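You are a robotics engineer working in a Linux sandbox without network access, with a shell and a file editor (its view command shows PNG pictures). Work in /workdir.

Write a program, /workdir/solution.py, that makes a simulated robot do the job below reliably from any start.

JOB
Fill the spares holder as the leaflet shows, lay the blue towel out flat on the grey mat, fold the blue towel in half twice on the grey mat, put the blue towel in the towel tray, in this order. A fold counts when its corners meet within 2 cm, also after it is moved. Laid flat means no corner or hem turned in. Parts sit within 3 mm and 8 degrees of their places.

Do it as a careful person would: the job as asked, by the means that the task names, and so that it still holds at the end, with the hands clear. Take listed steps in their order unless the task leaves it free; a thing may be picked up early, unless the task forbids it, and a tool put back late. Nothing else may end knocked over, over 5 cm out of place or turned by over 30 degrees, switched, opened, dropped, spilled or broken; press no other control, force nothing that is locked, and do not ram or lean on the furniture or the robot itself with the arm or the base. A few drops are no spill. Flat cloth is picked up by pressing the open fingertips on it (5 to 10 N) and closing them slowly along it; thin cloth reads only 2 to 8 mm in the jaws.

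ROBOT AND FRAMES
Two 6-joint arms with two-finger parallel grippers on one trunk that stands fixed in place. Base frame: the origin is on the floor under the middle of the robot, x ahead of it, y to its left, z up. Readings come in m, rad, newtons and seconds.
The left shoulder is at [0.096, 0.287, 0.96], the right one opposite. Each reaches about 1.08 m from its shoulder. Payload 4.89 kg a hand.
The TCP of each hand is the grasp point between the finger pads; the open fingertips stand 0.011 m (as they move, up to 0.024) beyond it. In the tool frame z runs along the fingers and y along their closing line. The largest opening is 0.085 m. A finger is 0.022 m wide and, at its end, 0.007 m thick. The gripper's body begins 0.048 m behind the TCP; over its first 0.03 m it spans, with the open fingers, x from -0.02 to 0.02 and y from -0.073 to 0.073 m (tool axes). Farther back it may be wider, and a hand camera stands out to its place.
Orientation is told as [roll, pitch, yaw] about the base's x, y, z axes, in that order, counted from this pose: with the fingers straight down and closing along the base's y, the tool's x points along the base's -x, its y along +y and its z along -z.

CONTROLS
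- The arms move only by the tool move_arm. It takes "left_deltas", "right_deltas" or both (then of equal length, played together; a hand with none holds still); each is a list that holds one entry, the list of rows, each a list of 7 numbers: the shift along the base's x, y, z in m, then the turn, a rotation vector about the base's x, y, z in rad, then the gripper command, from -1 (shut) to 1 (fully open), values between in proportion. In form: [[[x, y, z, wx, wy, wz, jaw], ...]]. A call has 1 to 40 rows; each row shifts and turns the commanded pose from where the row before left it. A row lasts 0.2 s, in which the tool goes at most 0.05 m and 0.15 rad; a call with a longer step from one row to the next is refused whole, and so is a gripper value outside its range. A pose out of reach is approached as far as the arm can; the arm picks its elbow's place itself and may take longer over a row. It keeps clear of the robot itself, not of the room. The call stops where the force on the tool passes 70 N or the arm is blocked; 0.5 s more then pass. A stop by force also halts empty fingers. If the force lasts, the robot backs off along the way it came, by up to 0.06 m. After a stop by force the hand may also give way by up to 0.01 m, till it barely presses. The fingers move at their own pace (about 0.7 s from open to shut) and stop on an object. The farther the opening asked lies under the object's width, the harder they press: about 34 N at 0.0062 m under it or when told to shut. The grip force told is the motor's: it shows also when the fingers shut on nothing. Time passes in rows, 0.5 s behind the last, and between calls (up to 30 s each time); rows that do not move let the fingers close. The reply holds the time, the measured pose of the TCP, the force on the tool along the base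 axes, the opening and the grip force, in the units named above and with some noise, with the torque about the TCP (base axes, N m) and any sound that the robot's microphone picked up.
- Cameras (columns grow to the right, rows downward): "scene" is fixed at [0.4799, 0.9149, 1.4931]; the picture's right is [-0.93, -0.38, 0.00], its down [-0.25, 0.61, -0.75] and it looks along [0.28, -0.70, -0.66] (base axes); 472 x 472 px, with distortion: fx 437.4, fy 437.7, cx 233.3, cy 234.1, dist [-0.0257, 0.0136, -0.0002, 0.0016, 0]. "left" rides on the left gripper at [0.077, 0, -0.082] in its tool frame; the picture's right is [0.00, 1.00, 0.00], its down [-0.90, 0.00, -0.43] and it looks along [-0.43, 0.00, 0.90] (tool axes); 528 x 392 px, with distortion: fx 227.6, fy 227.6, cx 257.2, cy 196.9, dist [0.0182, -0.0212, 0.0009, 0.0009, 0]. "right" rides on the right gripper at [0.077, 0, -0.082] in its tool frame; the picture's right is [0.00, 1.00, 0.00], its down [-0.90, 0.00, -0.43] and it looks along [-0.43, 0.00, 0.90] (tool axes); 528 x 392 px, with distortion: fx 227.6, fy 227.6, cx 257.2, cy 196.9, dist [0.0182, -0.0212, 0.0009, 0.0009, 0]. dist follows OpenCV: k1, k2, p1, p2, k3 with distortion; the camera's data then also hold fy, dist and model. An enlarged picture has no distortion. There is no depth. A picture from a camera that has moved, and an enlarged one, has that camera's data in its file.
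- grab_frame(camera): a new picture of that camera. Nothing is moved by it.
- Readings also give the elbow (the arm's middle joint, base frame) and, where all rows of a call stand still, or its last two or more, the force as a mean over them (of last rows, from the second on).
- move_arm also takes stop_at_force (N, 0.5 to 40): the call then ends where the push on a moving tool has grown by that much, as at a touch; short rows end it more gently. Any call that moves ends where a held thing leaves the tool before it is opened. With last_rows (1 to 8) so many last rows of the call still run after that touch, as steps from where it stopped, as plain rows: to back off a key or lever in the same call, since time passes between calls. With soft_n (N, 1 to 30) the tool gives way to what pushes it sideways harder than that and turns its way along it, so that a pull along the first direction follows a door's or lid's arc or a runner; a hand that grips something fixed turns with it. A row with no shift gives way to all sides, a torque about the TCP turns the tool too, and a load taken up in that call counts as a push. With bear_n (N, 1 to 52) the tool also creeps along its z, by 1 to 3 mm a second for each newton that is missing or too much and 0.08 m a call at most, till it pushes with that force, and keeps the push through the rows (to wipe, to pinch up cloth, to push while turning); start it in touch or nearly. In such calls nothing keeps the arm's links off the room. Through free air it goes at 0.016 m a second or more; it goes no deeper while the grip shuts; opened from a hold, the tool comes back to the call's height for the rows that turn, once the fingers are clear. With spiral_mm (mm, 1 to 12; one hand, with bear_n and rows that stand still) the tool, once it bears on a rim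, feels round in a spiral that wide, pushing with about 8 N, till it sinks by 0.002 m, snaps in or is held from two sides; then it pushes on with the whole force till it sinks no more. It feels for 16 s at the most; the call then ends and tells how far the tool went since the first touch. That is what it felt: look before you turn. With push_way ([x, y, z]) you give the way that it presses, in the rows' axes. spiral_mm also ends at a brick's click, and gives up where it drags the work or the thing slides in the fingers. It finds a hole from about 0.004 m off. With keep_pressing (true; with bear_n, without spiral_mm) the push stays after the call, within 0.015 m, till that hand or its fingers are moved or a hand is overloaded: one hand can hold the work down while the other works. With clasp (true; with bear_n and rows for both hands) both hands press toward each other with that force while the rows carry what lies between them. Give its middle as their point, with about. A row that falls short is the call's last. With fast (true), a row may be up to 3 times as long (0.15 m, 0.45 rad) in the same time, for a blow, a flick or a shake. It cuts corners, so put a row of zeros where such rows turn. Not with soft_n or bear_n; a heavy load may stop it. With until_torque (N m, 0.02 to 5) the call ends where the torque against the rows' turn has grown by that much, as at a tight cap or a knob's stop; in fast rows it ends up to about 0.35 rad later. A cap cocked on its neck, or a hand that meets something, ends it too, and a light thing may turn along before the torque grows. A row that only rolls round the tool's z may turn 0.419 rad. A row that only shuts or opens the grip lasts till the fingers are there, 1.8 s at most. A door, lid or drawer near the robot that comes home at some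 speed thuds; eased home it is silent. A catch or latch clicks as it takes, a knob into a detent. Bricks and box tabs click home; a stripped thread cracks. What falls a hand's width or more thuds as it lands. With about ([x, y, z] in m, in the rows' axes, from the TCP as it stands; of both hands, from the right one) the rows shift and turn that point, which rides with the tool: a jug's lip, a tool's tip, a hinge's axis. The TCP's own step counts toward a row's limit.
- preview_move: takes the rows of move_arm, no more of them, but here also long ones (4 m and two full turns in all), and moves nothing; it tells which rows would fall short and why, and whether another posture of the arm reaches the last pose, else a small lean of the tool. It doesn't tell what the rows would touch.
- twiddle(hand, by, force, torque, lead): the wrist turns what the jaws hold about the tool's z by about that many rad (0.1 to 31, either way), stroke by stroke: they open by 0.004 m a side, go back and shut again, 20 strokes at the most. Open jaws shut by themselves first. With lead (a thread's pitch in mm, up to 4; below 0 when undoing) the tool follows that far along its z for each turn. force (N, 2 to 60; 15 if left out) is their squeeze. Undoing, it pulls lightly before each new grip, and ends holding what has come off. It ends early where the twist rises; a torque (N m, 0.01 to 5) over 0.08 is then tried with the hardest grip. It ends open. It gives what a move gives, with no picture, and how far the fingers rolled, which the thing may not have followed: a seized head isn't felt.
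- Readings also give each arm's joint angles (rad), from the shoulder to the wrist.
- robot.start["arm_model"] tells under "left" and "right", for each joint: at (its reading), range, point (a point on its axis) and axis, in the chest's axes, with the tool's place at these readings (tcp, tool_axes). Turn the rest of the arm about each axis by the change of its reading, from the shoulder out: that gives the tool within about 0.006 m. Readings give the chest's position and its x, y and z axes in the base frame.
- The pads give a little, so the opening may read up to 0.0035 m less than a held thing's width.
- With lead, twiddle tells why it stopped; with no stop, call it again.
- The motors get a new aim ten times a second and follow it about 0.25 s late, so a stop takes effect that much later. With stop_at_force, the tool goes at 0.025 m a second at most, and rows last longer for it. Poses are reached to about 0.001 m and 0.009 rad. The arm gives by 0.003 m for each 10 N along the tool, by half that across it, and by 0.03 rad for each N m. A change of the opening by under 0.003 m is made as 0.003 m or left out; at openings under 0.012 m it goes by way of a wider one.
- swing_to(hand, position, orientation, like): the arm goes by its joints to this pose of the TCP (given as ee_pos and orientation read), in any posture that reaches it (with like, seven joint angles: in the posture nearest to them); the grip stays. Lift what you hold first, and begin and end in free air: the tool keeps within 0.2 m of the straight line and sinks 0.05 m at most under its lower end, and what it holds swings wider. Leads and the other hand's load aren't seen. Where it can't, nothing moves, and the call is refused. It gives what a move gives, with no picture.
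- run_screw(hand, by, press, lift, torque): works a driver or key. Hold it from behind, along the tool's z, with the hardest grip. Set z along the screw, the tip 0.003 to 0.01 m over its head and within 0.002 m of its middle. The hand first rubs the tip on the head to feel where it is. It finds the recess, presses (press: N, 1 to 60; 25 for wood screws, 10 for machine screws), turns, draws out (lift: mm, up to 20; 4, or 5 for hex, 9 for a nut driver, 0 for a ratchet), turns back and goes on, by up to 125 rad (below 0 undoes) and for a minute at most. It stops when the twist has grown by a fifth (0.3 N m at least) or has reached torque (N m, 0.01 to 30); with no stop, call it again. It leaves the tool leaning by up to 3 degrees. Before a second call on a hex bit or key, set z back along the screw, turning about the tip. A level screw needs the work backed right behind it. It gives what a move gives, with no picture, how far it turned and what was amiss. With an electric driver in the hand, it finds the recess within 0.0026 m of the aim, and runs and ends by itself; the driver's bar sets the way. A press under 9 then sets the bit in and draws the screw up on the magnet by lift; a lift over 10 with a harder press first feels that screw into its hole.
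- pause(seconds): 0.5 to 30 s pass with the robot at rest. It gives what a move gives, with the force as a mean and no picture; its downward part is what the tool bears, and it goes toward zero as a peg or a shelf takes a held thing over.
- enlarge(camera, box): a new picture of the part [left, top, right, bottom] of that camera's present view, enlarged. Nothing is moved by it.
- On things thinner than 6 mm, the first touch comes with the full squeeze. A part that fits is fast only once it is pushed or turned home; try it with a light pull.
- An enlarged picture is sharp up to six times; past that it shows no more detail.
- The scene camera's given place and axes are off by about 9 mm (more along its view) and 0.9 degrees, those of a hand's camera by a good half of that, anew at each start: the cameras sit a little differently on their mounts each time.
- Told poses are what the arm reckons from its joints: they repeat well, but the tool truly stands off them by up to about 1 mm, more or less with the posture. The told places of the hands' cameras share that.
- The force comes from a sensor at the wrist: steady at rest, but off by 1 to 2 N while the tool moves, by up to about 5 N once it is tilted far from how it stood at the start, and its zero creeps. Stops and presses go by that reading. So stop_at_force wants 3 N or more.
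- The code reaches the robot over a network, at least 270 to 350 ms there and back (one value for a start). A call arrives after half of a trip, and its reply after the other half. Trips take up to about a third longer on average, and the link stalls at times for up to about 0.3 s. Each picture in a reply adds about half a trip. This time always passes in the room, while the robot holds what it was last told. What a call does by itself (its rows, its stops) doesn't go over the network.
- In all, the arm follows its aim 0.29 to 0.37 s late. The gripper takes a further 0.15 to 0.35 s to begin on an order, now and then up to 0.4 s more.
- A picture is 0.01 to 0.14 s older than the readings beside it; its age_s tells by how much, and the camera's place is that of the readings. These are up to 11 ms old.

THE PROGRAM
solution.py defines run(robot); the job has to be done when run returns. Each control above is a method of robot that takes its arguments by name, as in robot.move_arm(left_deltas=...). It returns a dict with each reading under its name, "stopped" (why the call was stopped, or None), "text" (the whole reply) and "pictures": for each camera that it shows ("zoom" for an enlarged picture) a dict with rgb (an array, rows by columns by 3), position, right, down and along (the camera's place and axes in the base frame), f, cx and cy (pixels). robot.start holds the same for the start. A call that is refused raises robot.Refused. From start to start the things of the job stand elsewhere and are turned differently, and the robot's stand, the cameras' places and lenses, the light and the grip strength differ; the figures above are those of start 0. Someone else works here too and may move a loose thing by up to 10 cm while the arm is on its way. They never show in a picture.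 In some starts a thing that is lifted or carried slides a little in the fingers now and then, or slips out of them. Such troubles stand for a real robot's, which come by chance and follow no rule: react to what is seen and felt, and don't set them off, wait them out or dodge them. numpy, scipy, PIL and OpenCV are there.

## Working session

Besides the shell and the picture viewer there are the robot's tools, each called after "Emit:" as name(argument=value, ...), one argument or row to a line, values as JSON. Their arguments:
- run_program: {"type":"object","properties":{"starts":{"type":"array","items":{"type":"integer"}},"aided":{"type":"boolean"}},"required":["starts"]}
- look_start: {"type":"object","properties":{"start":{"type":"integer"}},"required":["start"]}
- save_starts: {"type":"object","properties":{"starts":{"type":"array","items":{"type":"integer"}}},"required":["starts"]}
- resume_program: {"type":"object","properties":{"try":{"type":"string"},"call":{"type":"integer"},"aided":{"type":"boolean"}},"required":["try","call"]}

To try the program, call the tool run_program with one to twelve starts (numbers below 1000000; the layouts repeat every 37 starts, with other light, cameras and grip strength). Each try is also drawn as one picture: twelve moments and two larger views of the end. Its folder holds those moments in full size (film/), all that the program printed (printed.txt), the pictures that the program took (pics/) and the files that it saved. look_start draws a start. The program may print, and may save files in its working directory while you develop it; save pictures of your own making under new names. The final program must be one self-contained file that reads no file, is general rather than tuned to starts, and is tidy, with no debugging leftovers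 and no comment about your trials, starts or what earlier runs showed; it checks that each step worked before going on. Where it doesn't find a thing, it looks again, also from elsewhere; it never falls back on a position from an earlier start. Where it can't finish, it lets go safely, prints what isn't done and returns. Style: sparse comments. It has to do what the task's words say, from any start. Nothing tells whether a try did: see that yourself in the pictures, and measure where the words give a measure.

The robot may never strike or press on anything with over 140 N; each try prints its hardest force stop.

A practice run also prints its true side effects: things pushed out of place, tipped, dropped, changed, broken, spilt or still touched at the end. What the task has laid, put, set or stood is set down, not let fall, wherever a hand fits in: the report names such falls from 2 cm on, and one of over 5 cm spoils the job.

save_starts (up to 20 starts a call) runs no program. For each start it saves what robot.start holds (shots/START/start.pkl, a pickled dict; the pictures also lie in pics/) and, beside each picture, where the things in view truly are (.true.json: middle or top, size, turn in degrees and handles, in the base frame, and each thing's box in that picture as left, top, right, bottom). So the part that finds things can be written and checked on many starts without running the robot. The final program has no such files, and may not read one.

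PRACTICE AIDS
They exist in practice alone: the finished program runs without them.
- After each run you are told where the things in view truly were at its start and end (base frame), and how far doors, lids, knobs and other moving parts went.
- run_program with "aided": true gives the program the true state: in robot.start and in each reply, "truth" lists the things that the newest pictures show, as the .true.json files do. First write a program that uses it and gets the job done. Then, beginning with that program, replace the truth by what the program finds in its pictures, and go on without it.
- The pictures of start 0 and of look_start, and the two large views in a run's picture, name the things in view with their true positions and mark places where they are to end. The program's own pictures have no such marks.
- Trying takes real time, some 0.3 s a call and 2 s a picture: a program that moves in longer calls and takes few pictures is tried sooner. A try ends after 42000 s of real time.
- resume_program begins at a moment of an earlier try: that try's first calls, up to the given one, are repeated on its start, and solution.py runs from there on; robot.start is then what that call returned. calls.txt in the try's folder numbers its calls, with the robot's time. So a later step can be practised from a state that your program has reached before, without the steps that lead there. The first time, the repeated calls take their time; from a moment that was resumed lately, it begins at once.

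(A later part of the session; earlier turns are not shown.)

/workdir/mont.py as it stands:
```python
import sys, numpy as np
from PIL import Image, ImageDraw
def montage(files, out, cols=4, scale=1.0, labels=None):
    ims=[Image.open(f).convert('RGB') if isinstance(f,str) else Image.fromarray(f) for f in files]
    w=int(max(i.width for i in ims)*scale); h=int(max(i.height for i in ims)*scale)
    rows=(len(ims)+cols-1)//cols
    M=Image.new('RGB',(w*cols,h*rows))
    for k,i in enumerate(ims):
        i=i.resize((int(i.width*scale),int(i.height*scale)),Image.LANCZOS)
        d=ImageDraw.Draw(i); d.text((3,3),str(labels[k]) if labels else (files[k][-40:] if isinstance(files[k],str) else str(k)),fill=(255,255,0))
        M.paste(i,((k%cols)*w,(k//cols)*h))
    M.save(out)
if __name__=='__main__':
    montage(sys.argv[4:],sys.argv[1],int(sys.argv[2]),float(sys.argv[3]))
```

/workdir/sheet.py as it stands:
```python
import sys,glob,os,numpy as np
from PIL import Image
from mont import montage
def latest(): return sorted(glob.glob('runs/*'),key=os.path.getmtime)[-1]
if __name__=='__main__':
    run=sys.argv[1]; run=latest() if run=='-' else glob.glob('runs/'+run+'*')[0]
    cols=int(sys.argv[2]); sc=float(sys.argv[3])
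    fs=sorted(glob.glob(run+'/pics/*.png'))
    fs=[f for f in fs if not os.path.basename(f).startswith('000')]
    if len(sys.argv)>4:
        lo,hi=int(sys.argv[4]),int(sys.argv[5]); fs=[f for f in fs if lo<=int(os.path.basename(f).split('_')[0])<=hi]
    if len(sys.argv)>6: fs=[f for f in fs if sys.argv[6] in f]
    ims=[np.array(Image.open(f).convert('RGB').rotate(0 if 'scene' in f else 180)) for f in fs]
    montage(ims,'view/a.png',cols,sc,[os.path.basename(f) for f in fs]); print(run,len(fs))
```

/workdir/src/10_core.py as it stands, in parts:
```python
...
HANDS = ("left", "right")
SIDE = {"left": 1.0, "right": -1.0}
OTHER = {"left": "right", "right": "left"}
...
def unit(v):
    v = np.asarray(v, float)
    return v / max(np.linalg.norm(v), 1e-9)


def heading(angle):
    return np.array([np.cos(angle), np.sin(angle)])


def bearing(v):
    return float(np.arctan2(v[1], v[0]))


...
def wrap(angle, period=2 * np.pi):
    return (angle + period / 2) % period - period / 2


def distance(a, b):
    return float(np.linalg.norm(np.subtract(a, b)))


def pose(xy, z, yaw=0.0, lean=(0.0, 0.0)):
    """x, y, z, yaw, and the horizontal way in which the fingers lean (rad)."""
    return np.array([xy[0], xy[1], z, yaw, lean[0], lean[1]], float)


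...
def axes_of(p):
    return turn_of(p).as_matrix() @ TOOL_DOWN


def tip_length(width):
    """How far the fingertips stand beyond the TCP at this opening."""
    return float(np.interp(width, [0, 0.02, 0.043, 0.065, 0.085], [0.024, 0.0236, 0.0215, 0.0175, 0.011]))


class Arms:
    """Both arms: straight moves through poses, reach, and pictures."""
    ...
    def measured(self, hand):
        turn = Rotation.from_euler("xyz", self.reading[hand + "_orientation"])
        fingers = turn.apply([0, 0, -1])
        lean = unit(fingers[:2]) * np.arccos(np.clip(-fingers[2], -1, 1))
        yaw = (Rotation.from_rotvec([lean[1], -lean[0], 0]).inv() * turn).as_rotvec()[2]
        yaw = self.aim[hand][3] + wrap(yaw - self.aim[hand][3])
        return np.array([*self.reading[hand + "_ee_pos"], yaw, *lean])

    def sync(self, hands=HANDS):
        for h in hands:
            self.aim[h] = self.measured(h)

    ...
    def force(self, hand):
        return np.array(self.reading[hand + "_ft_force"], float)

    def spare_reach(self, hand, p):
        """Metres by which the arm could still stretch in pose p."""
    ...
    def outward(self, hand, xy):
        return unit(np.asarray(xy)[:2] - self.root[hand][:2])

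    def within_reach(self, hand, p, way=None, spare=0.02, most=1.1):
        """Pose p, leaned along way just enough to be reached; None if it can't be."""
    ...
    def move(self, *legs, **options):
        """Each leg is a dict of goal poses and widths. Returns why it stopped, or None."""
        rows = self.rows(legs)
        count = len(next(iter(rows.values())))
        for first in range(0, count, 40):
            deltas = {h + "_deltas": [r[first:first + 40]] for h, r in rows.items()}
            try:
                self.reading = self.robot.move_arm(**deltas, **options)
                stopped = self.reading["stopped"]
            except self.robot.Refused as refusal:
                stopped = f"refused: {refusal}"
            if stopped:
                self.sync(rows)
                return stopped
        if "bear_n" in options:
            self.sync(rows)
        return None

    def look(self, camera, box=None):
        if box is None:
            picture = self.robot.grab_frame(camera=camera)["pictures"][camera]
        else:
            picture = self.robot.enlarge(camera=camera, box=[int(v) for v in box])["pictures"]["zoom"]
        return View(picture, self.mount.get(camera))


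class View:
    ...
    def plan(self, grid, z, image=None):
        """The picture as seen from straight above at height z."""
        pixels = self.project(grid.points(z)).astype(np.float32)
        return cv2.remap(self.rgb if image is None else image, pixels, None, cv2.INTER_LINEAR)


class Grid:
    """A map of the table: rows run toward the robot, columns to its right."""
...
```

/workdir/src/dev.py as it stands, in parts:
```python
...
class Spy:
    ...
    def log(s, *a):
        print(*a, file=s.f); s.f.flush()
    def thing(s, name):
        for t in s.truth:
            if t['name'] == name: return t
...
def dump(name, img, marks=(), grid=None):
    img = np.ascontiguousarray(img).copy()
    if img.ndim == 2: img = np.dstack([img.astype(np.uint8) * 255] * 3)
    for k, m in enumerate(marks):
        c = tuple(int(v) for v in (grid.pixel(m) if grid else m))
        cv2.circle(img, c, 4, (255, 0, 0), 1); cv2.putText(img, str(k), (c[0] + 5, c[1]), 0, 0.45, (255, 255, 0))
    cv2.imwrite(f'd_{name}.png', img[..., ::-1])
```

View /workdir/view/a.png

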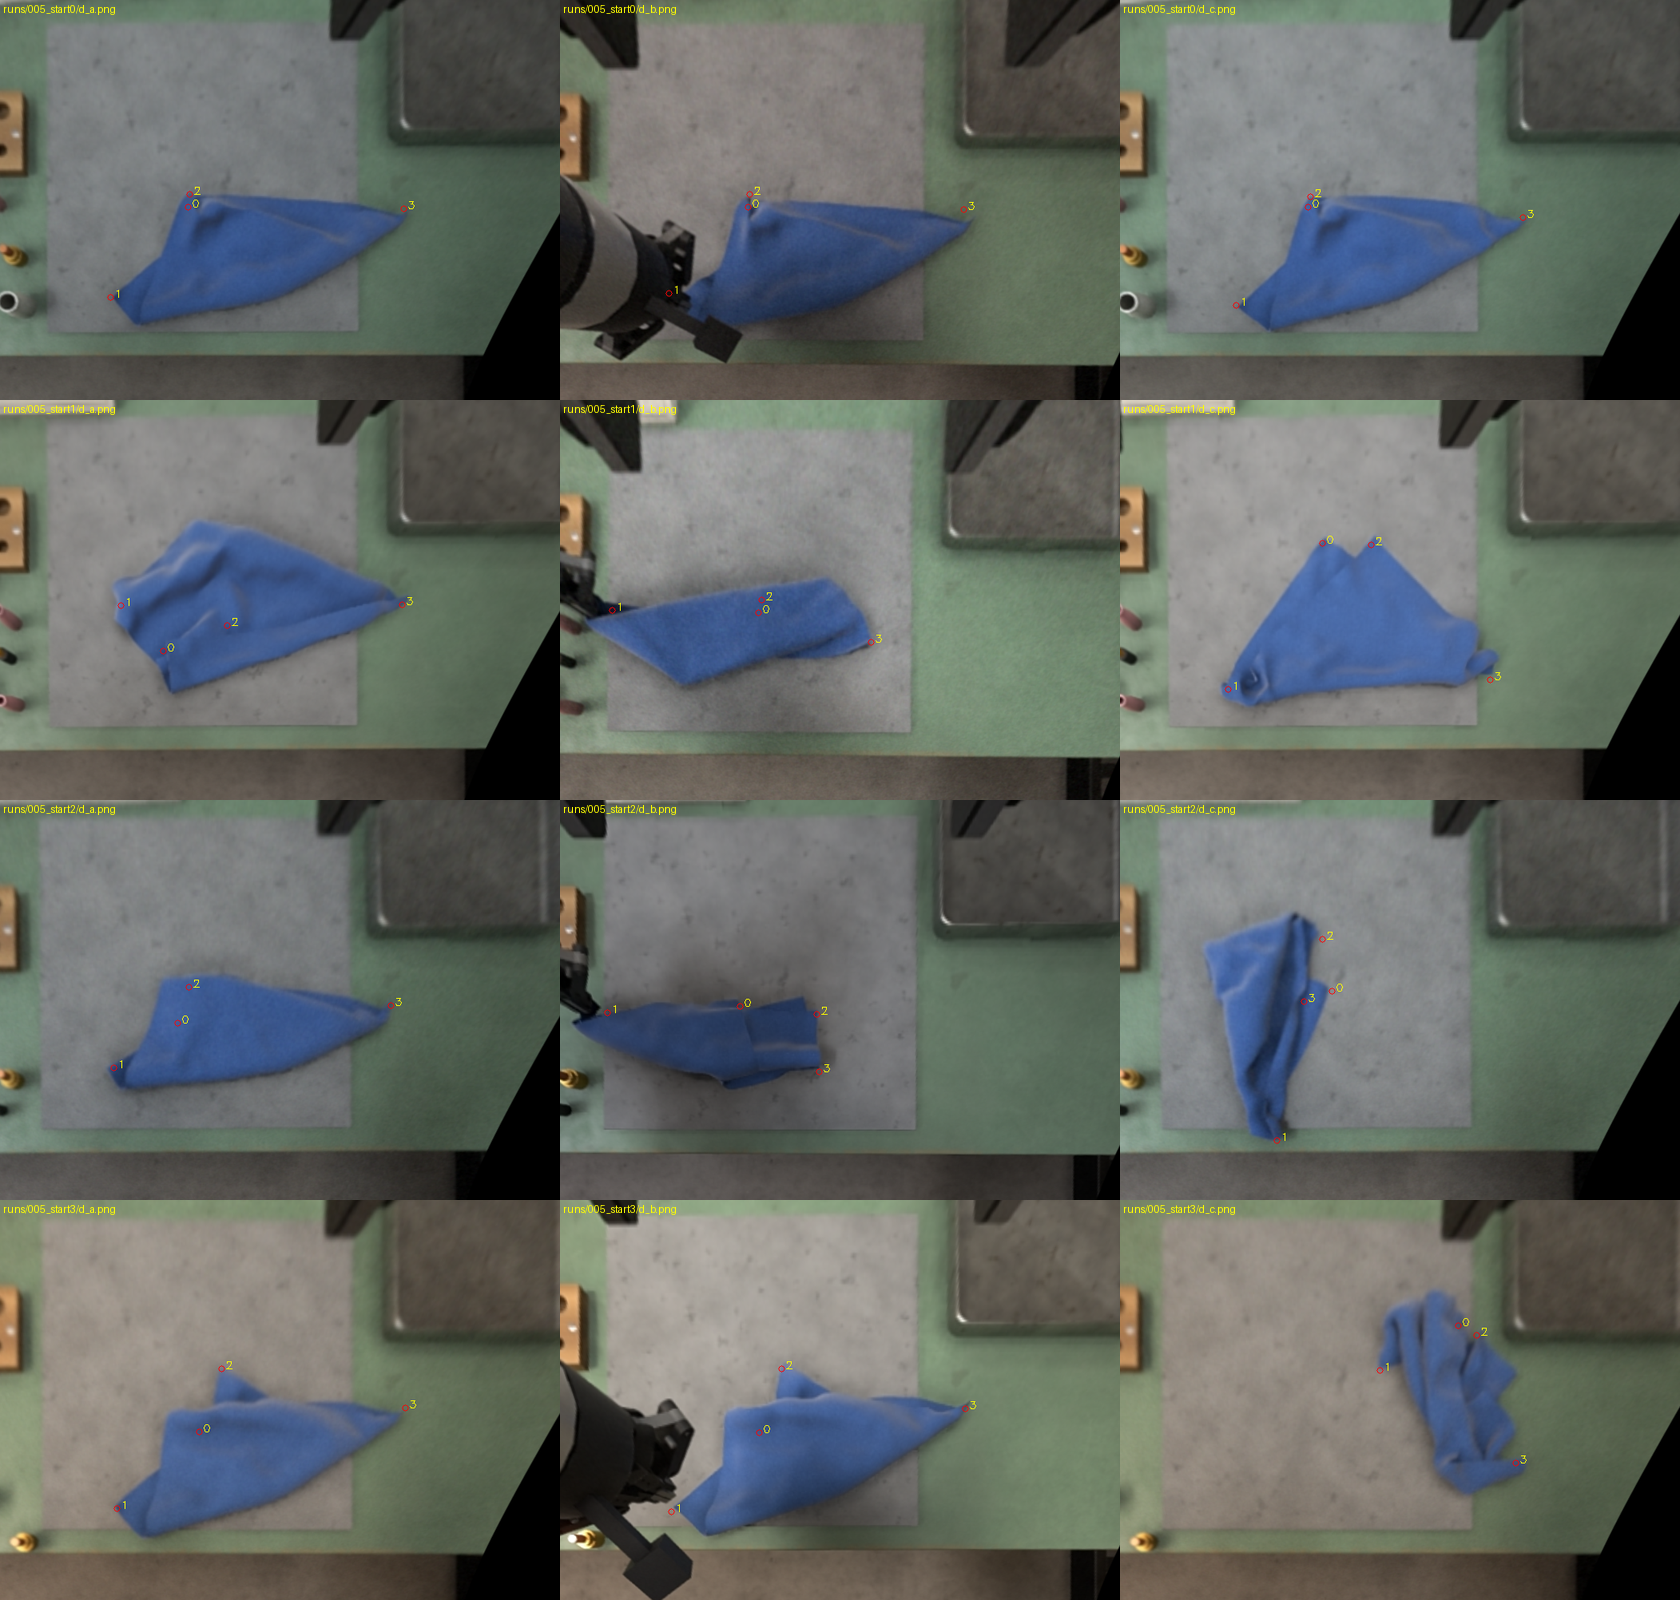

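```bash
cd /workdir; for i in 1 2 3; do echo S$i; sed -n '3,5p;9,12p;15,23p' runs/005_start$i/log.txt | cut -c1-200 | sed 's/move_arm//'; done; python3 mont.py view/a.png 4 1.0 runs/005_start[13]/pics/*scene.png
```

```text
S1
3  wall 10 t 6.2 | r [0.8321, -0.1573, 0.7636] F [-1.2, -0.4, 5.0] w 0.0356 {'bear_n': 6}
4  wall 50 t 13.8 | r [0.8328, -0.1573, 0.7654] F [1.2, -0.9, 7.0] w 0.0084 {'bear_n': 7}
5  wall 92 t 21.2 | r [0.8199, -0.1005, 0.7972] F [0.4, -0.2, 0.2] w 0.002 
9  wall 117 t 31.4 | l [0.8474, 0.1898, 0.7705] F [0.0, 0.1, 0.9] w 0.0347 
10  wall 124 t 32.8 | l [0.8477, 0.1898, 0.7699] F [-1.3, 0.2, 7.1] w 0.0353 {'bear_n': 6}
11  wall 170 t 40.2 | l [0.8467, 0.1906, 0.7712] F [-3.8, 2.0, 6.6] w 0.0025 {'bear_n': 7}
12  wall 214 t 47.2 | l [0.8216, 0.2998, 0.7961] F [0.1, -0.5, 0.2] w 0.0025 
15  wall 248 t 52.6 | r [0.7783, 0.0263, 0.7688] F [-0.9, -1.1, 4.0] w 0.0347 
16  wall 259 t 54.0 | r [0.7784, 0.0264, 0.7687] F [-1.9, -2.1, 6.5] w 0.0347 {'bear_n': 6}
17  wall 284 t 56.6 | r [0.7792, 0.0264, 0.77] F [-1.4, -0.1, 6.8] w 0.0028 {'bear_n': 7}
span 0.2767746375663782
18  wall 306 t 59.4 | l [0.9413, 0.2034, 1.0454] F [-0.9, -0.1, -1.0] w 0.0025 | r [0.9398, -0.0639, 1.0466] F [0.0, 1.0, -1.4] w 0.0025 
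19 grab_frame wall 309 towel [[0.934, 0.067, 0.835], [0.957, 0.192, 1.009], [1.013, 0.011, 0.863], [0.976, -0.098, 1.022]] open 0.22 top 1.05
20  wall 322 t 61.5 | l [0.9416, 0.208, 1.0462] F [-0.9, -0.5, -1.1] w 0.0025 | r [0.9399, -0.0685, 1.0469] F [0.5, -0.3, -1.0] w 0.0025 
21  wall 334 t 63.0 | l [0.9413, 0.2126, 1.046] F [-0.8, -0.6, -0.8] w 0.0025 | r [0.9401, -0.0734, 1.047] F [0.7, 0.6, -0.2] w 0.0025 
22  wall 346 t 64.6 | l [0.9415, 0.2176, 1.0461] F [-1.0, -1.5, -0.8] w 0.0025 | r [0.9397, -0.0782, 1.0464] F [0.2, 1.0, -0.6] w 0.0025 
S2
3  wall 11 t 7.4 | r [0.7616, -0.331, 0.7645] F [-1.6, 0.3, 6.5] w 0.0353 {'bear_n': 6}
4  wall 35 t 10.9 | r [0.7617, -0.3306, 0.766] F [0.1, 1.7, 8.4] w 0.0072 {'bear_n': 7}
5  wall 75 t 18.3 | r [0.77, -0.2494, 0.7972] F [0.0, 1.4, 0.8] w 0.0019 
9  wall 99 t 28.9 | l [0.6997, 0.0456, 0.7709] F [0.1, 0.0, 1.0] w 0.0348 
10  wall 106 t 30.3 | l [0.7, 0.0456, 0.7689] F [0.5, 0.1, 2.9] w 0.0348 {'bear_n': 6}
11  wall 174 t 38.0 | l [0.7011, 0.0449, 0.7705] F [2.3, -0.7, 8.4] w 0.0029 {'bear_n': 7}
12  wall 231 t 45.4 | l [0.7698, 0.1506, 0.7959] F [0.3, -0.2, 0.5] w 0.0024 
15  wall 274 t 51.2 | r [0.7015, -0.0593, 0.7709] F [-2.7, 0.4, 12.5] w 0.036 
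16  wall 296 t 53.7 | r [0.7017, -0.0599, 0.7714] F [-0.3, 1.0, 4.7] w 0.0353 {'bear_n': 6}
17  wall 368 t 61.3 | r [0.7017, -0.0591, 0.7714] F [-2.5, 2.3, 6.7] w 0.0 {'bear_n': 7}
span 0.22028458865749095
18  wall 392 t 64.3 | l [0.8892, 0.0257, 1.0466] F [-0.7, 0.0, -0.5] w 0.0024 | r [0.8909, -0.1862, 1.0471] F [0.1, 0.8, 0.1] w 0.0 
19 grab_frame wall 395 towel [[0.92, -0.008, 0.845], [0.906, 0.017, 1.008], [0.901, -0.052, 0.757], [0.789, -0.031, 0.753]] open 0.12 top 1.029
20  wall 405 t 66.5 | l [0.8898, 0.0306, 1.046] F [-0.8, 0.0, -0.3] w 0.0024 | r [0.8908, -0.1908, 1.0473] F [0.3, 1.4, 0.4] w 0.0 
21  wall 416 t 68.1 | l [0.8898, 0.0355, 1.0464] F [-0.7, -0.3, -0.2] w 0.0024 | r [0.8906, -0.1962, 1.0472] F [0.2, 1.1, 1.0] w 0.0 
22  wall 426 t 69.8 | l [0.8896, 0.0411, 1.0459] F [-0.9, -0.5, -0.3] w 0.0024 | r [0.8905, -0.2009, 1.0471] F [-0.2, 0.8, 1.0] w 0.0 
S3
3  wall 9 t 6.0 | r [0.7893, -0.323, 0.7642] F [-1.3, -0.4, 6.5] w 0.0347 {'bear_n': 6}
4  wall 56 t 13.6 | r [0.7899, -0.3231, 0.7653] F [-1.8, 0.2, 7.9] w 0.0021 {'bear_n': 7}
5  wall 108 t 21.3 | r [0.7703, -0.1997, 0.7958] F [-0.8, 1.1, -0.4] w 0.0021 
9  wall 133 t 32.5 | l [0.6543, 0.0819, 0.7702] F [-0.3, 0.4, 0.7] w 0.0352 
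10  wall 143 t 34.1 | l [0.6542, 0.0818, 0.7687] F [-1.5, 1.5, 6.7] w 0.0352 {'bear_n': 6}
11  wall 188 t 41.5 | l [0.6549, 0.0818, 0.7696] F [0.1, -0.1, 8.5] w 0.0012 {'bear_n': 7}
12  wall 200 t 43.6 | l [0.6538, 0.0821, 0.8654] F [-0.1, 0.3, -0.1] w 0.0  STOP stopped in row 6 (left hand): the held thing left the tool; the commanded pose is now the measured one
15  wall 211 t 49.7 | r [0.7466, -0.1968, 0.7684] F [-1.4, -1.7, 6.8] w 0.0357 
16  wall 220 t 51.1 | r [0.7465, -0.1968, 0.7684] F [-1.1, -1.6, 6.1] w 0.0357 {'bear_n': 6}
17  wall 243 t 54.0 | r [0.7469, -0.1964, 0.7699] F [-1.6, -0.2, 6.2] w 0.0021 {'bear_n': 7}
span 0.29364921249681564
18  wall 263 t 56.7 | l [0.8906, 0.1119, 1.0508] F [-1.2, 0.2, -0.6] w 0.0 | r [0.8898, -0.1714, 1.0477] F [-0.2, 0.4, -0.4] w 0.0021 
19 grab_frame wall 265 towel [[0.91, -0.19, 0.827], [0.821, -0.084, 0.745], [0.876, -0.16, 0.784], [0.911, -0.199, 0.967]] open 0.16 top 1.035
20  wall 275 t 58.8 | l [0.8907, 0.1168, 1.0499] F [-1.0, 0.0, -0.7] w 0.0 | r [0.8908, -0.1771, 1.047] F [-0.6, 0.6, 0.2] w 0.0021 
21  wall 284 t 60.5 | l [0.891, 0.122, 1.05] F [-0.8, 0.0, -0.2] w 0.0 | r [0.8904, -0.1824, 1.0467] F [0.3, 1.3, -0.5] w 0.0021 
22  wall 292 t 62.1 | l [0.8907, 0.1262, 1.0499] F [-1.0, 0.0, -0.3] w 0.0 | r [0.8905, -0.1871, 1.0463] F [-0.6, 0.4, -0.4] w 0.0021 
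```

View /workdir/view/a.png

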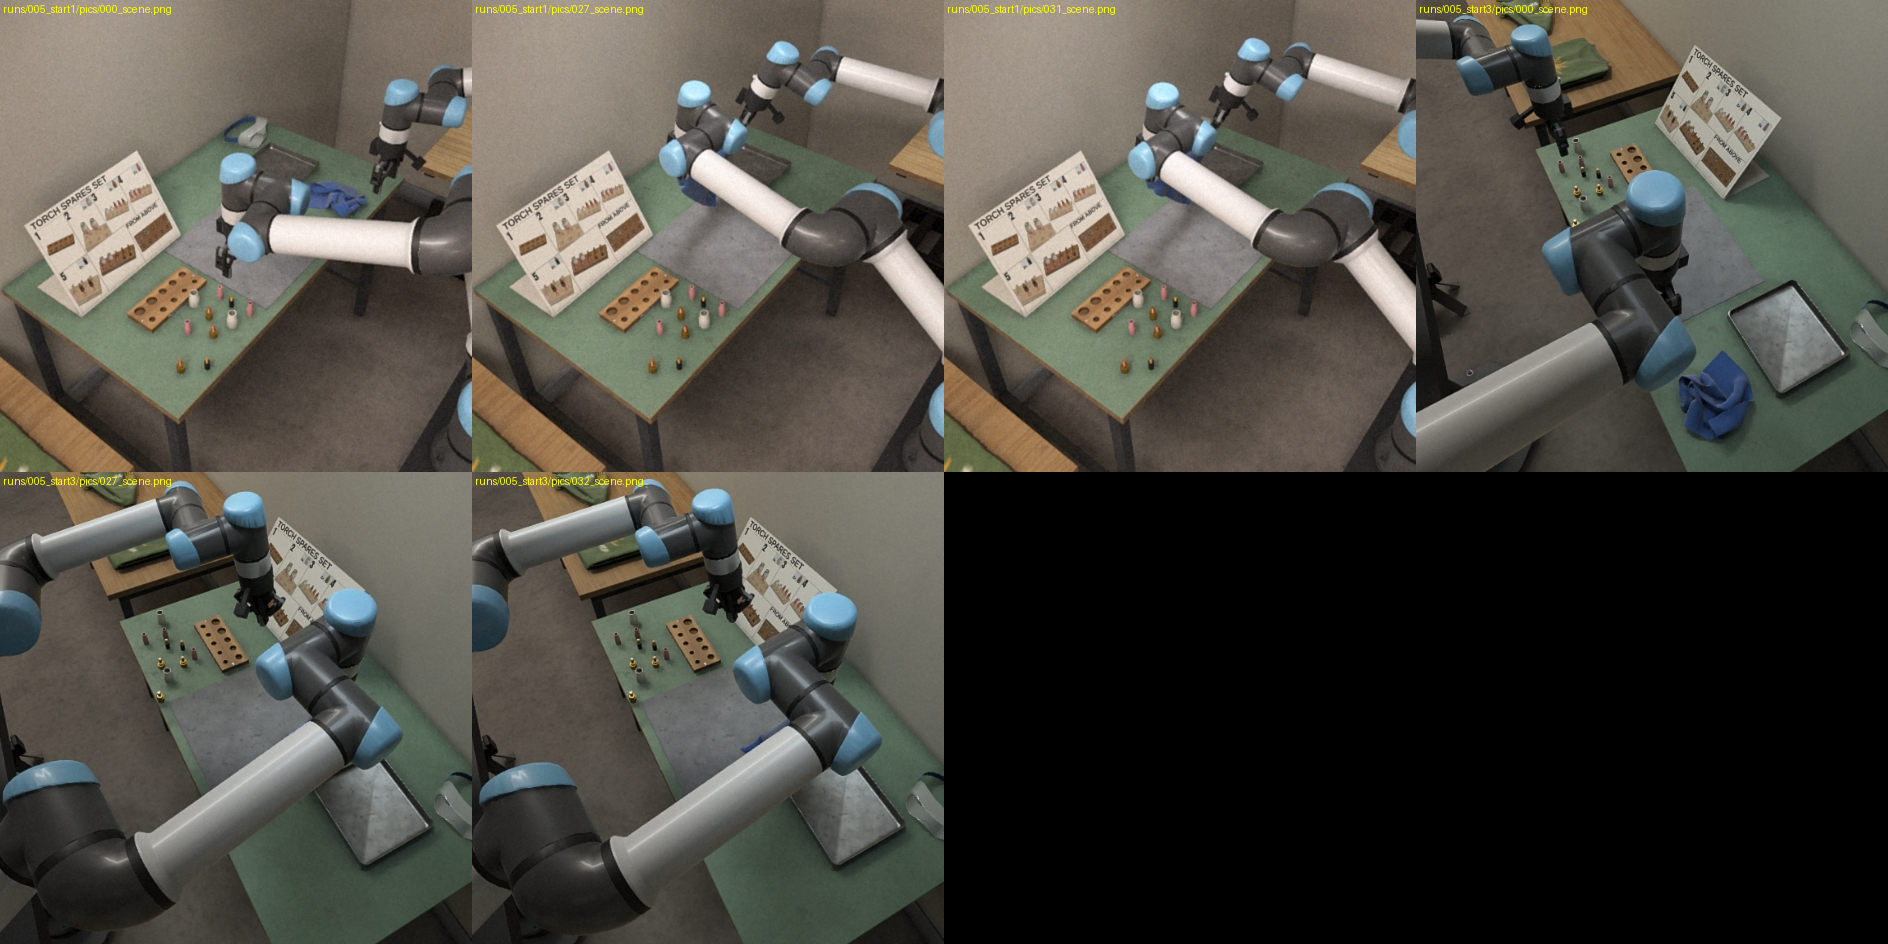

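```bash
cd /workdir; cat > exp/common.py <<'E'
TZ = 0.744
def blue(rgb):
    f = cv2.GaussianBlur(rgb.astype(np.float32), (0, 0), 0.8)
    return (f[..., 2] - 0.5 * (f[..., 0] + f[..., 1])) / (f.sum(-1) / 3 + 12) > 0.2
class X:
    def __init__(s, robot, mat):
        s.robot = Spy(robot)
        st = dict(robot.start)
        if 'chest position' not in st:
            st.update(robot.pause(seconds=0.5))
        st.setdefault('arm_model', {'left': {'point': [[0.06, 0.42, 0]]}, 'right': {'point': [[0.06, -0.42, 0]]}})
        s.robot.start = st
        s.A = Arms(s.robot); s.mat = np.array(mat); s.log = s.robot.log
        s.park = {'left': pose((0.6, mat[1] + 0.35), 1.0), 'right': pose((0.6, mat[1] - 0.35), 1.0)}
        s.G = Grid(s.mat + [0, -0.02], np.array([0.23, 0.25]), 0.001)
    def corners(s): return np.array(s.robot.thing('blue towel')['own_corners'])
    def see(s, name, h='left'):
        A = s.A
        A.move({h: pose((s.mat[0] - 0.12, s.mat[1] + SIDE[h] * 0.05), 1.08, 0, (0.15, 0)), OTHER[h]: s.park[OTHER[h]], 'left_width': 0.085, 'right_width': 0.085})
        v = A.look(h); img = v.plan(s.G, TZ + 0.002)
        dump(name, img, s.corners(), s.G)
        return s.corners()
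    def spot(s, h, xy, yaw, w, z=TZ, lean=0):
        yaw = wrap(yaw, np.pi); way = heading(yaw)
        way = way * np.sign(way @ s.A.outward(h, xy))
        for extra in np.arange(0, 1, 0.02):
            p = pose(xy, 0, yaw, way * (lean + extra)); a = abs(lean + extra)
            f = axes_of(p)[:, 2]
            p[:3] = np.array([*xy, z + 0.011 * np.sin(a)]) - f * tip_length(w)
            if s.A.spare_reach(h, p) > 0.02: return p
    def pinch(s, spots, w=0.045, force=7, steps=(0.03, 0.016, 0), rise=0.06):
        A = s.A
        A.move({**{h: p + [0, 0, rise, 0, 0, 0] for h, p in spots.items()}, **{h + '_width': w for h in spots}}, {h: p + [0, 0, 0.003, 0, 0, 0] for h, p in spots.items()})
        for h in spots:
            A.move({h: A.aim[h], 'rows': 2}, *[{h + '_width': v} for v in steps], bear_n=force)
E
cat > exp/e4.py <<'E'
def run(robot):
    x = X(robot, (0.871, 0.1)); A = x.A; mat = x.mat
    x.robot.grab_frame(camera='left'); c = x.corners()[:, :2]
    mid = c.mean(0)
    d0 = unit(c[0] - [0.80, 0.07]); d1 = unit(c[1] - mid)
    A.move({'right': pose(c[0] + [0, -0.1], 0.9), 'left': pose(c[1] + [0, 0.1], 0.95)})
    x.pinch({'right': x.spot('right', c[0] - 0.022 * d0, bearing(d0), 0.045)})
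    A.move({'right': A.aim['right'] + [-0.02, -0.1, 0.04, 0, 0, 0]})
    x.robot.grab_frame(camera='left'); c = x.corners()[:, :2]
    x.pinch({'left': x.spot('left', c[1] - 0.018 * d1, bearing(d1), 0.045)})
    def both(xx, z, span):
        return {h: A.within_reach(h, pose((xx, mat[1] + SIDE[h] * span / 2), z, {'left': 0.785, 'right': -0.785}[h] * 0)) for h in HANDS}
    A.move(both(0.8, 0.9, 0.24), both(mat[0] + 0.05, 1.08, 0.25))
    A.look('left')
    for span in (0.26, 0.27, 0.28):
        A.move(both(mat[0] + 0.05, 1.08, span), {**both(mat[0] + 0.05, 1.08, span), 'rows': 2})
    A.look('left'); A.look('right')
    A.move(both(mat[0] + 0.1, 1.05, span), {**both(mat[0] - 0.1, 0.82, span), 'step': 0.03}, {**both(mat[0] - 0.15, 0.775, span), 'step': 0.03})
    A.look('left'); A.look('right')
    A.move({'left_width': 0.04, 'right_width': 0.04, 'rows': 2}, both(mat[0] - 0.15, 0.9, span))
    x.see('a')
E
cat src/10_core.py src/dev.py exp/common.py exp/e4.py > solution.py
```

```text
(no output)
```

Emit:
resume_program(
  try="005_start1",
  call=27,
  aided=true,
)

```text
start 1: the program ran to its end; ended at 117 s after 21 calls; force stops 0; side effects: none; picture: runs/006_start1/film.png
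truly, at the start (base frame, m): wide torch cup middle [0.852, 0.4, 0.764], turned 67.0 degrees; wide torch cup middle [0.722, 0.393, 0.764], turned 57.0 degrees; gas lens middle [0.736, 0.456, 0.762], turned 146.0 degrees; gas lens middle [0.787, 0.414, 0.762], turned -144.0 degrees; gas lens middle [0.733, 0.592, 0.762], turned -129.0 degrees; small torch cup middle [0.798, 0.487, 0.763], turned -155.0 degrees; small torch cup middle [0.705, 0.335, 0.763], turned -107.0 degrees; small torch cup middle [0.808, 0.338, 0.763], turned -169.0 degrees; torch back cap middle [0.764, 0.343, 0.761], turned 23.0 degrees; torch back cap middle [0.684, 0.545, 0.761], turned 102.0 degrees; blue towel middle [0.762, -0.237, 0.755], its own corners [[0.732, -0.249, 0.741], [0.699, -0.292, 0.762], [0.716, -0.276, 0.753], [0.849, -0.139, 0.741]], 28% lying open; grey mat top [0.871, 0.1, 0.744], turned -90.0 degrees; towel tray top [1.021, -0.245, 0.744], turned -90.0 degrees
truly, at the end (base frame, m): wide torch cup middle [0.852, 0.4, 0.764], turned 67.0 degrees; wide torch cup middle [0.722, 0.393, 0.764], turned 57.0 degrees; gas lens middle [0.736, 0.456, 0.762], turned 146.0 degrees; gas lens middle [0.787, 0.414, 0.762], turned -144.0 degrees; gas lens middle [0.733, 0.592, 0.762], turned -129.0 degrees; small torch cup middle [0.798, 0.487, 0.763], turned -155.0 degrees; small torch cup middle [0.705, 0.335, 0.763], turned -107.0 degrees; small torch cup middle [0.808, 0.338, 0.763], turned -169.0 degrees; torch back cap middle [0.764, 0.343, 0.761], turned 23.0 degrees; torch back cap middle [0.684, 0.545, 0.761], turned 102.0 degrees; blue towel middle [0.872, 0.227, 0.759], its own corners [[0.917, 0.267, 0.747], [0.715, 0.264, 0.762], [0.948, 0.292, 0.753], [0.905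, 0.153, 0.763]], 37% lying open; grey mat top [0.871, 0.1, 0.744], turned -90.0 degrees; towel tray top [1.021, -0.245, 0.744], turned -90.0 degrees
```

```bash
cd /workdir; R=$(ls -dt runs/* | head -1); echo $R; cut -c1-220 $R/log.txt| sed 's/move_arm//'; python3 mont.py view/a.png 4 0.9 $(ls $R/pics/*.png | grep -v /000) $R/d_*.png
```

```text
runs/006_start1
1 grab_frame wall 1 towel [[0.911, 0.097, 0.747], [0.729, 0.214, 0.747], [0.909, 0.036, 0.754], [0.74, -0.114, 0.743]] open 0.49 top 0.775
2  wall 3 t 79.0 | l [0.729, 0.3148, 0.9498] F [-0.2, 0.1, 0.2] w 0.0851 | r [0.8754, -0.0311, 0.916] F [0.3, -0.2, 0.4] w 0.0851  TEXT right hand out of reach, approached as far as the arm can: row 9 (row 9: joi
3  wall 5 t 81.2 | r [0.8477, 0.0617, 0.7868] F [0.2, -0.3, 0.6] w 0.0451 
4  wall 10 t 84.0 | r [0.8504, 0.0629, 0.7776] F [0.1, -0.8, 0.2] w 0.0 {'bear_n': 7}
5  wall 12 t 85.6 | r [0.8297, -0.0379, 0.8172] F [-0.5, 0.5, -0.8] w 0.0 
6 grab_frame wall 13 towel [[0.911, 0.097, 0.747], [0.729, 0.214, 0.747], [0.909, 0.036, 0.754], [0.74, -0.114, 0.743]] open 0.49 top 0.775
7  wall 18 t 89.1 | l [0.7386, 0.1996, 0.7684] F [-0.2, 0.7, 3.5] w 0.0456 
8  wall 78 t 96.9 | l [0.7391, 0.1992, 0.771] F [-1.4, 0.7, 6.9] w 0.0031 {'bear_n': 7}
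9  wall 102 t 100.6 | l [0.9203, 0.2253, 1.0763] F [-1.1, 0.2, -0.9] w 0.002 | r [0.9208, -0.0258, 1.0805] F [-0.2, -1.2, -1.1] w 0.0 
10 grab_frame wall 104 towel [[0.868, 0.247, 0.796], [0.902, 0.235, 1.044], [0.972, 0.313, 0.859], [0.91, 0.148, 0.76]] open 0.15 top 1.068
11  wall 113 t 102.7 | l [0.9204, 0.2302, 1.0761] F [-1.0, -0.3, -0.9] w 0.002 | r [0.9207, -0.031, 1.0801] F [0.5, -0.5, -0.7] w 0.0 
12  wall 122 t 104.3 | l [0.9202, 0.2351, 1.0762] F [-0.5, -0.1, -0.9] w 0.002 | r [0.9202, -0.0352, 1.08] F [0.9, -0.6, -0.6] w 0.0 
13  wall 131 t 105.9 | l [0.9202, 0.2403, 1.076] F [-1.2, -0.1, -1.2] w 0.002 | r [0.9206, -0.0403, 1.0799] F [0.1, 0.1, -0.5] w 0.0 
14 grab_frame wall 134 towel [[0.872, 0.234, 0.796], [0.902, 0.249, 1.043], [0.99, 0.322, 0.858], [0.91, 0.148, 0.76]] open 0.14 top 1.067
15 grab_frame wall 138 towel [[0.872, 0.235, 0.796], [0.902, 0.249, 1.043], [0.992, 0.323, 0.858], [0.91, 0.148, 0.76]] open 0.14 top 1.067
16  wall 165 t 110.9 | l [0.7206, 0.2401, 0.7716] F [1.3, 0.0, 1.1] w 0.002 | r [0.7199, -0.0405, 0.7755] F [0.5, -0.7, 1.0] w 0.0 
17 grab_frame wall 169 towel [[0.917, 0.267, 0.747], [0.711, 0.259, 0.759], [0.949, 0.291, 0.753], [0.905, 0.154, 0.764]] open 0.36 top 0.786
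18 grab_frame wall 173 towel [[0.917, 0.267, 0.747], [0.711, 0.259, 0.759], [0.949, 0.291, 0.753], [0.905, 0.154, 0.764]] open 0.36 top 0.786
19  wall 188 t 114.6 | l [0.7205, 0.2403, 0.8965] F [-0.1, 0.1, -0.3] w 0.04 | r [0.7203, -0.0404, 0.9001] F [0.2, -1.1, -0.1] w 0.04 
20  wall 189 t 116.8 | l [0.7502, 0.1503, 1.0758] F [-0.5, 0.4, -0.6] w 0.0851 | r [0.5992, -0.2504, 1.0003] F [0.5, 0.0, 0.2] w 0.0851 
21 grab_frame wall 190 towel [[0.917, 0.267, 0.747], [0.715, 0.264, 0.762], [0.948, 0.292, 0.753], [0.905, 0.153, 0.763]] open 0.37 top 0.783
```

View /workdir/view/a.png

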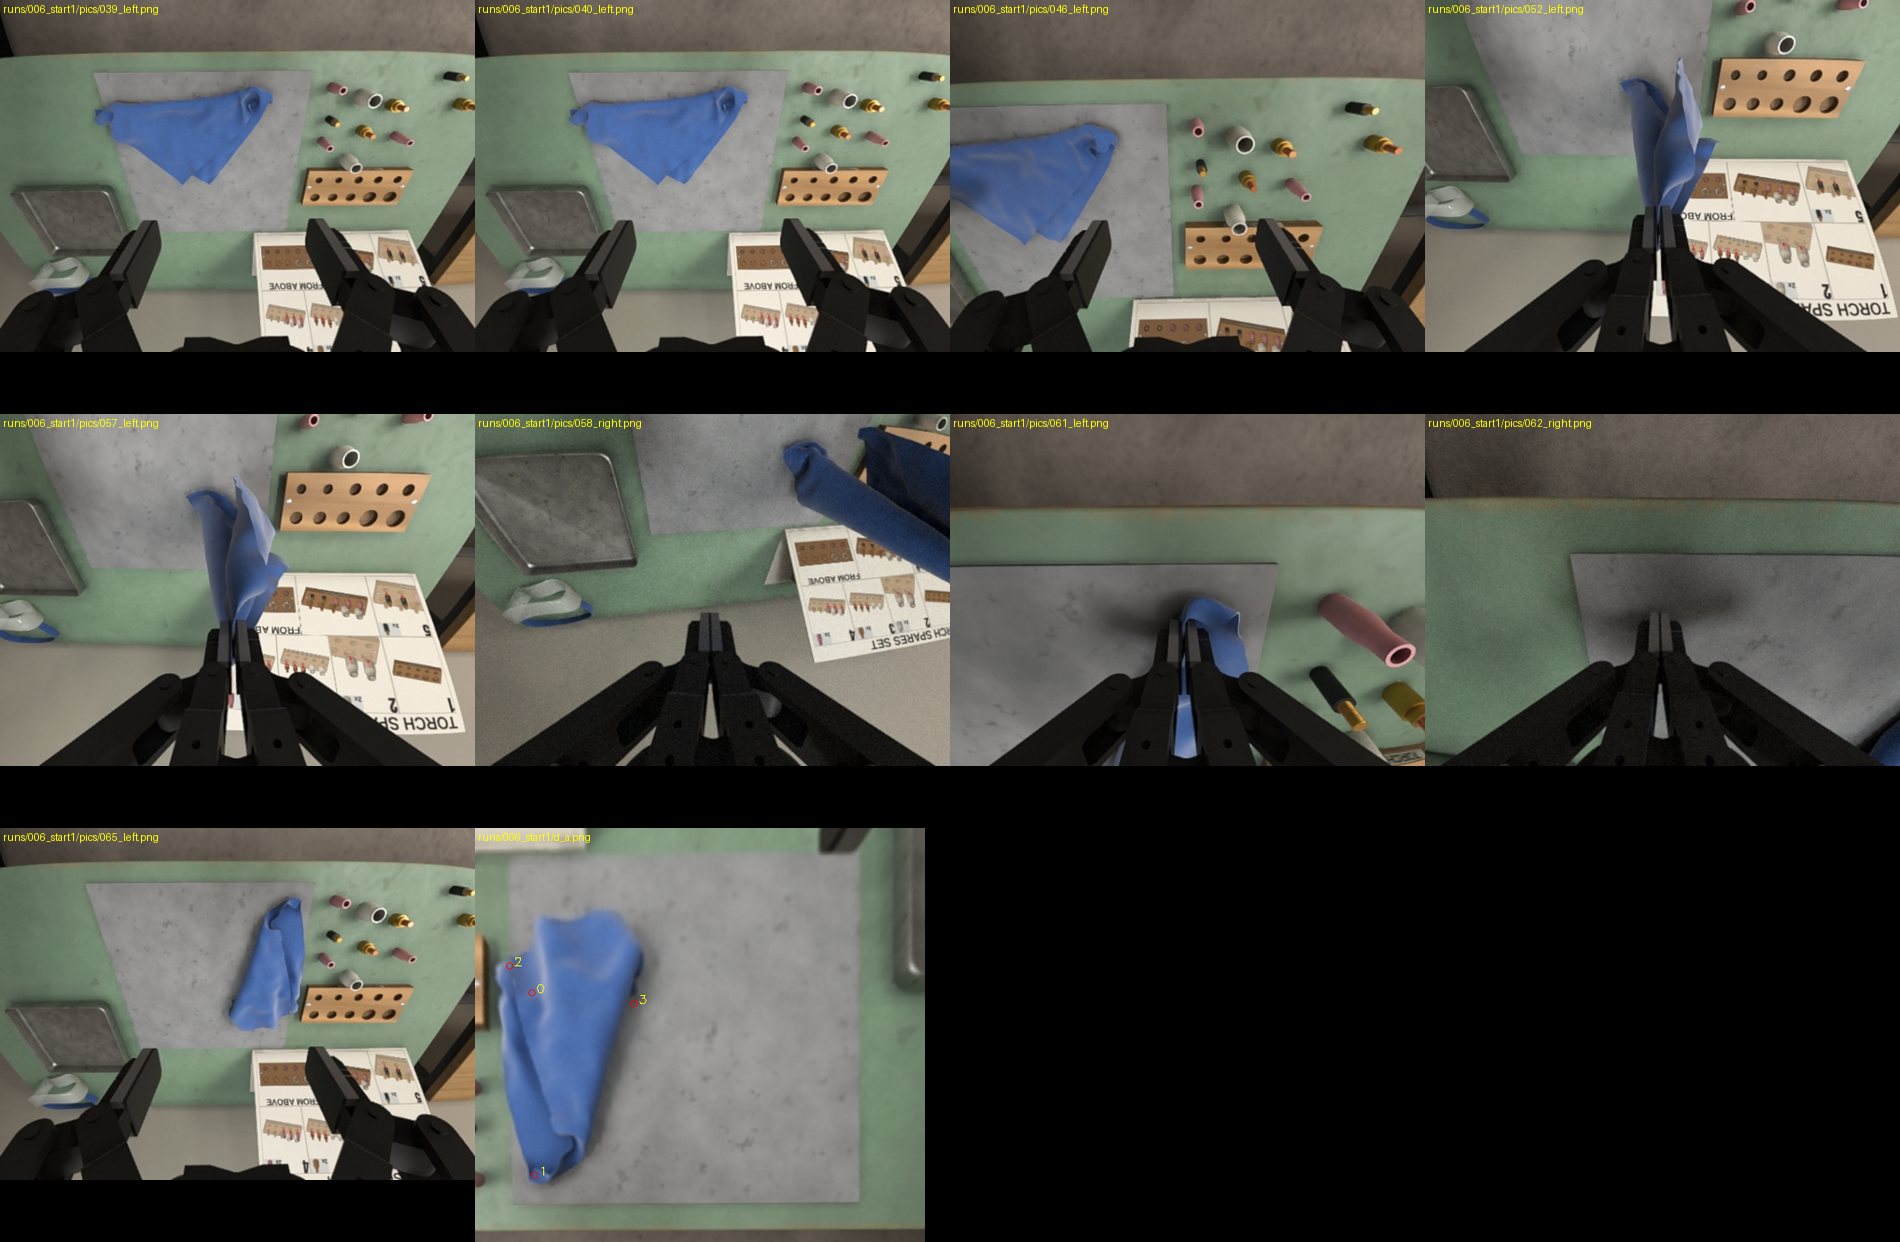

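```bash
cd /workdir
python3 - <<'E'
import re
s=open('src/10_core.py').read()
s=s.replace('''            if stopped:
                self.sync(rows)
                return stopped
        if "bear_n" in options:
            self.sync(rows)
        return None
''','''            if not stopped and "approached as far as" in self.reading["text"]:
                stopped = "out of reach"
            if stopped:
                self.sync(rows)
                return stopped
        for h in rows:
            free = np.linalg.norm(self.force(h)) < 3.5
            if "bear_n" in options or (free and distance(self.measured(h)[:3], self.aim[h][:3]) > 0.002):
                self.sync([h])
        return None
''')
open('src/10_core.py','w').write(s)
s=open('exp/e4.py').read()
s=s.replace("A.move({'right': pose(c[0] + [0, -0.1], 0.9),","A.move({'right': A.within_reach('right',pose(c[0] + [0, -0.1], 0.9)),")
s=s.replace("A.move({'right': A.aim['right'] + [-0.02, -0.1, 0.04, 0, 0, 0]})","A.move({'right': A.aim['right'] + [-0.03, -0.08, 0.05, 0, 0, 0]})")
open('exp/e4.py','w').write(s)
s=open('exp/common.py').read()
s=s.replace("A.move({**{h: p + [0, 0, rise, 0, 0, 0] for h, p in spots.items()}","A.move({**{h: A.within_reach(h, p + [0, 0, rise, 0, 0, 0], spare=0.008) for h, p in spots.items()}")
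open('exp/common.py','w').write(s)
E
grep -h TEXT runs/006_start1/log.txt | cut -c180-500
cat src/10_core.py src/dev.py exp/common.py exp/e4.py > solution.py
cat > show.sh <<'E'
#!/bin/bash
R=$(ls -dt runs/* | head -1); echo $R; cut -c1-${3:-200} $R/log.txt| sed 's/move_arm//; s/grab_frame/pic/'; tail -5 $R/printed.txt; python3 mont.py view/a.png ${1:-4} ${2:-0.8} $(ls $R/pics/*.png | grep -v /000 | tail -n +${4:-2}) $R/d_*.png; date
E
chmod +x show.sh
```

```text
 as far as the arm can: row 9 (row 9: joint 3 at its end (1 is at the shoulder); short by 0.048 m and 0.0 rad)
```

Emit:
resume_program(
  try="005_start1",
  call=27,
  aided=true,
)

```text
start 1: the program ran to its end; ended at 115 s after 21 calls; force stops 0; side effects: none; picture: runs/007_start1/film.png
truly, at the start (base frame, m): wide torch cup middle [0.852, 0.4, 0.764], turned 67.0 degrees; wide torch cup middle [0.722, 0.393, 0.764], turned 57.0 degrees; gas lens middle [0.736, 0.456, 0.762], turned 146.0 degrees; gas lens middle [0.787, 0.414, 0.762], turned -144.0 degrees; gas lens middle [0.733, 0.592, 0.762], turned -129.0 degrees; small torch cup middle [0.798, 0.487, 0.763], turned -155.0 degrees; small torch cup middle [0.705, 0.335, 0.763], turned -107.0 degrees; small torch cup middle [0.808, 0.338, 0.763], turned -169.0 degrees; torch back cap middle [0.764, 0.343, 0.761], turned 23.0 degrees; torch back cap middle [0.684, 0.545, 0.761], turned 102.0 degrees; blue towel middle [0.762, -0.237, 0.755], its own corners [[0.732, -0.249, 0.741], [0.699, -0.292, 0.762], [0.716, -0.276, 0.753], [0.849, -0.139, 0.741]], 28% lying open; grey mat top [0.871, 0.1, 0.744], turned -90.0 degrees; towel tray top [1.021, -0.245, 0.744], turned -90.0 degrees
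truly, at the end (base frame, m): wide torch cup middle [0.852, 0.4, 0.764], turned 67.0 degrees; wide torch cup middle [0.722, 0.393, 0.764], turned 57.0 degrees; gas lens middle [0.736, 0.456, 0.762], turned 146.0 degrees; gas lens middle [0.787, 0.414, 0.762], turned -144.0 degrees; gas lens middle [0.733, 0.592, 0.762], turned -129.0 degrees; small torch cup middle [0.798, 0.487, 0.763], turned -155.0 degrees; small torch cup middle [0.705, 0.335, 0.763], turned -107.0 degrees; small torch cup middle [0.808, 0.338, 0.763], turned -169.0 degrees; torch back cap middle [0.764, 0.343, 0.761], turned 23.0 degrees; torch back cap middle [0.684, 0.545, 0.761], turned 102.0 degrees; blue towel middle [0.762, 0.094, 0.751], its own corners [[0.74, -0.043, 0.751], [0.717, 0.198, 0.761], [0.783, 0.03, 0.747], [0.941, 0.056, 0.755]], 45% lying open; grey mat top [0.871, 0.1, 0.744], turned -90.0 degrees; towel tray top [1.021, -0.245, 0.744], turned -90.0 degrees
```

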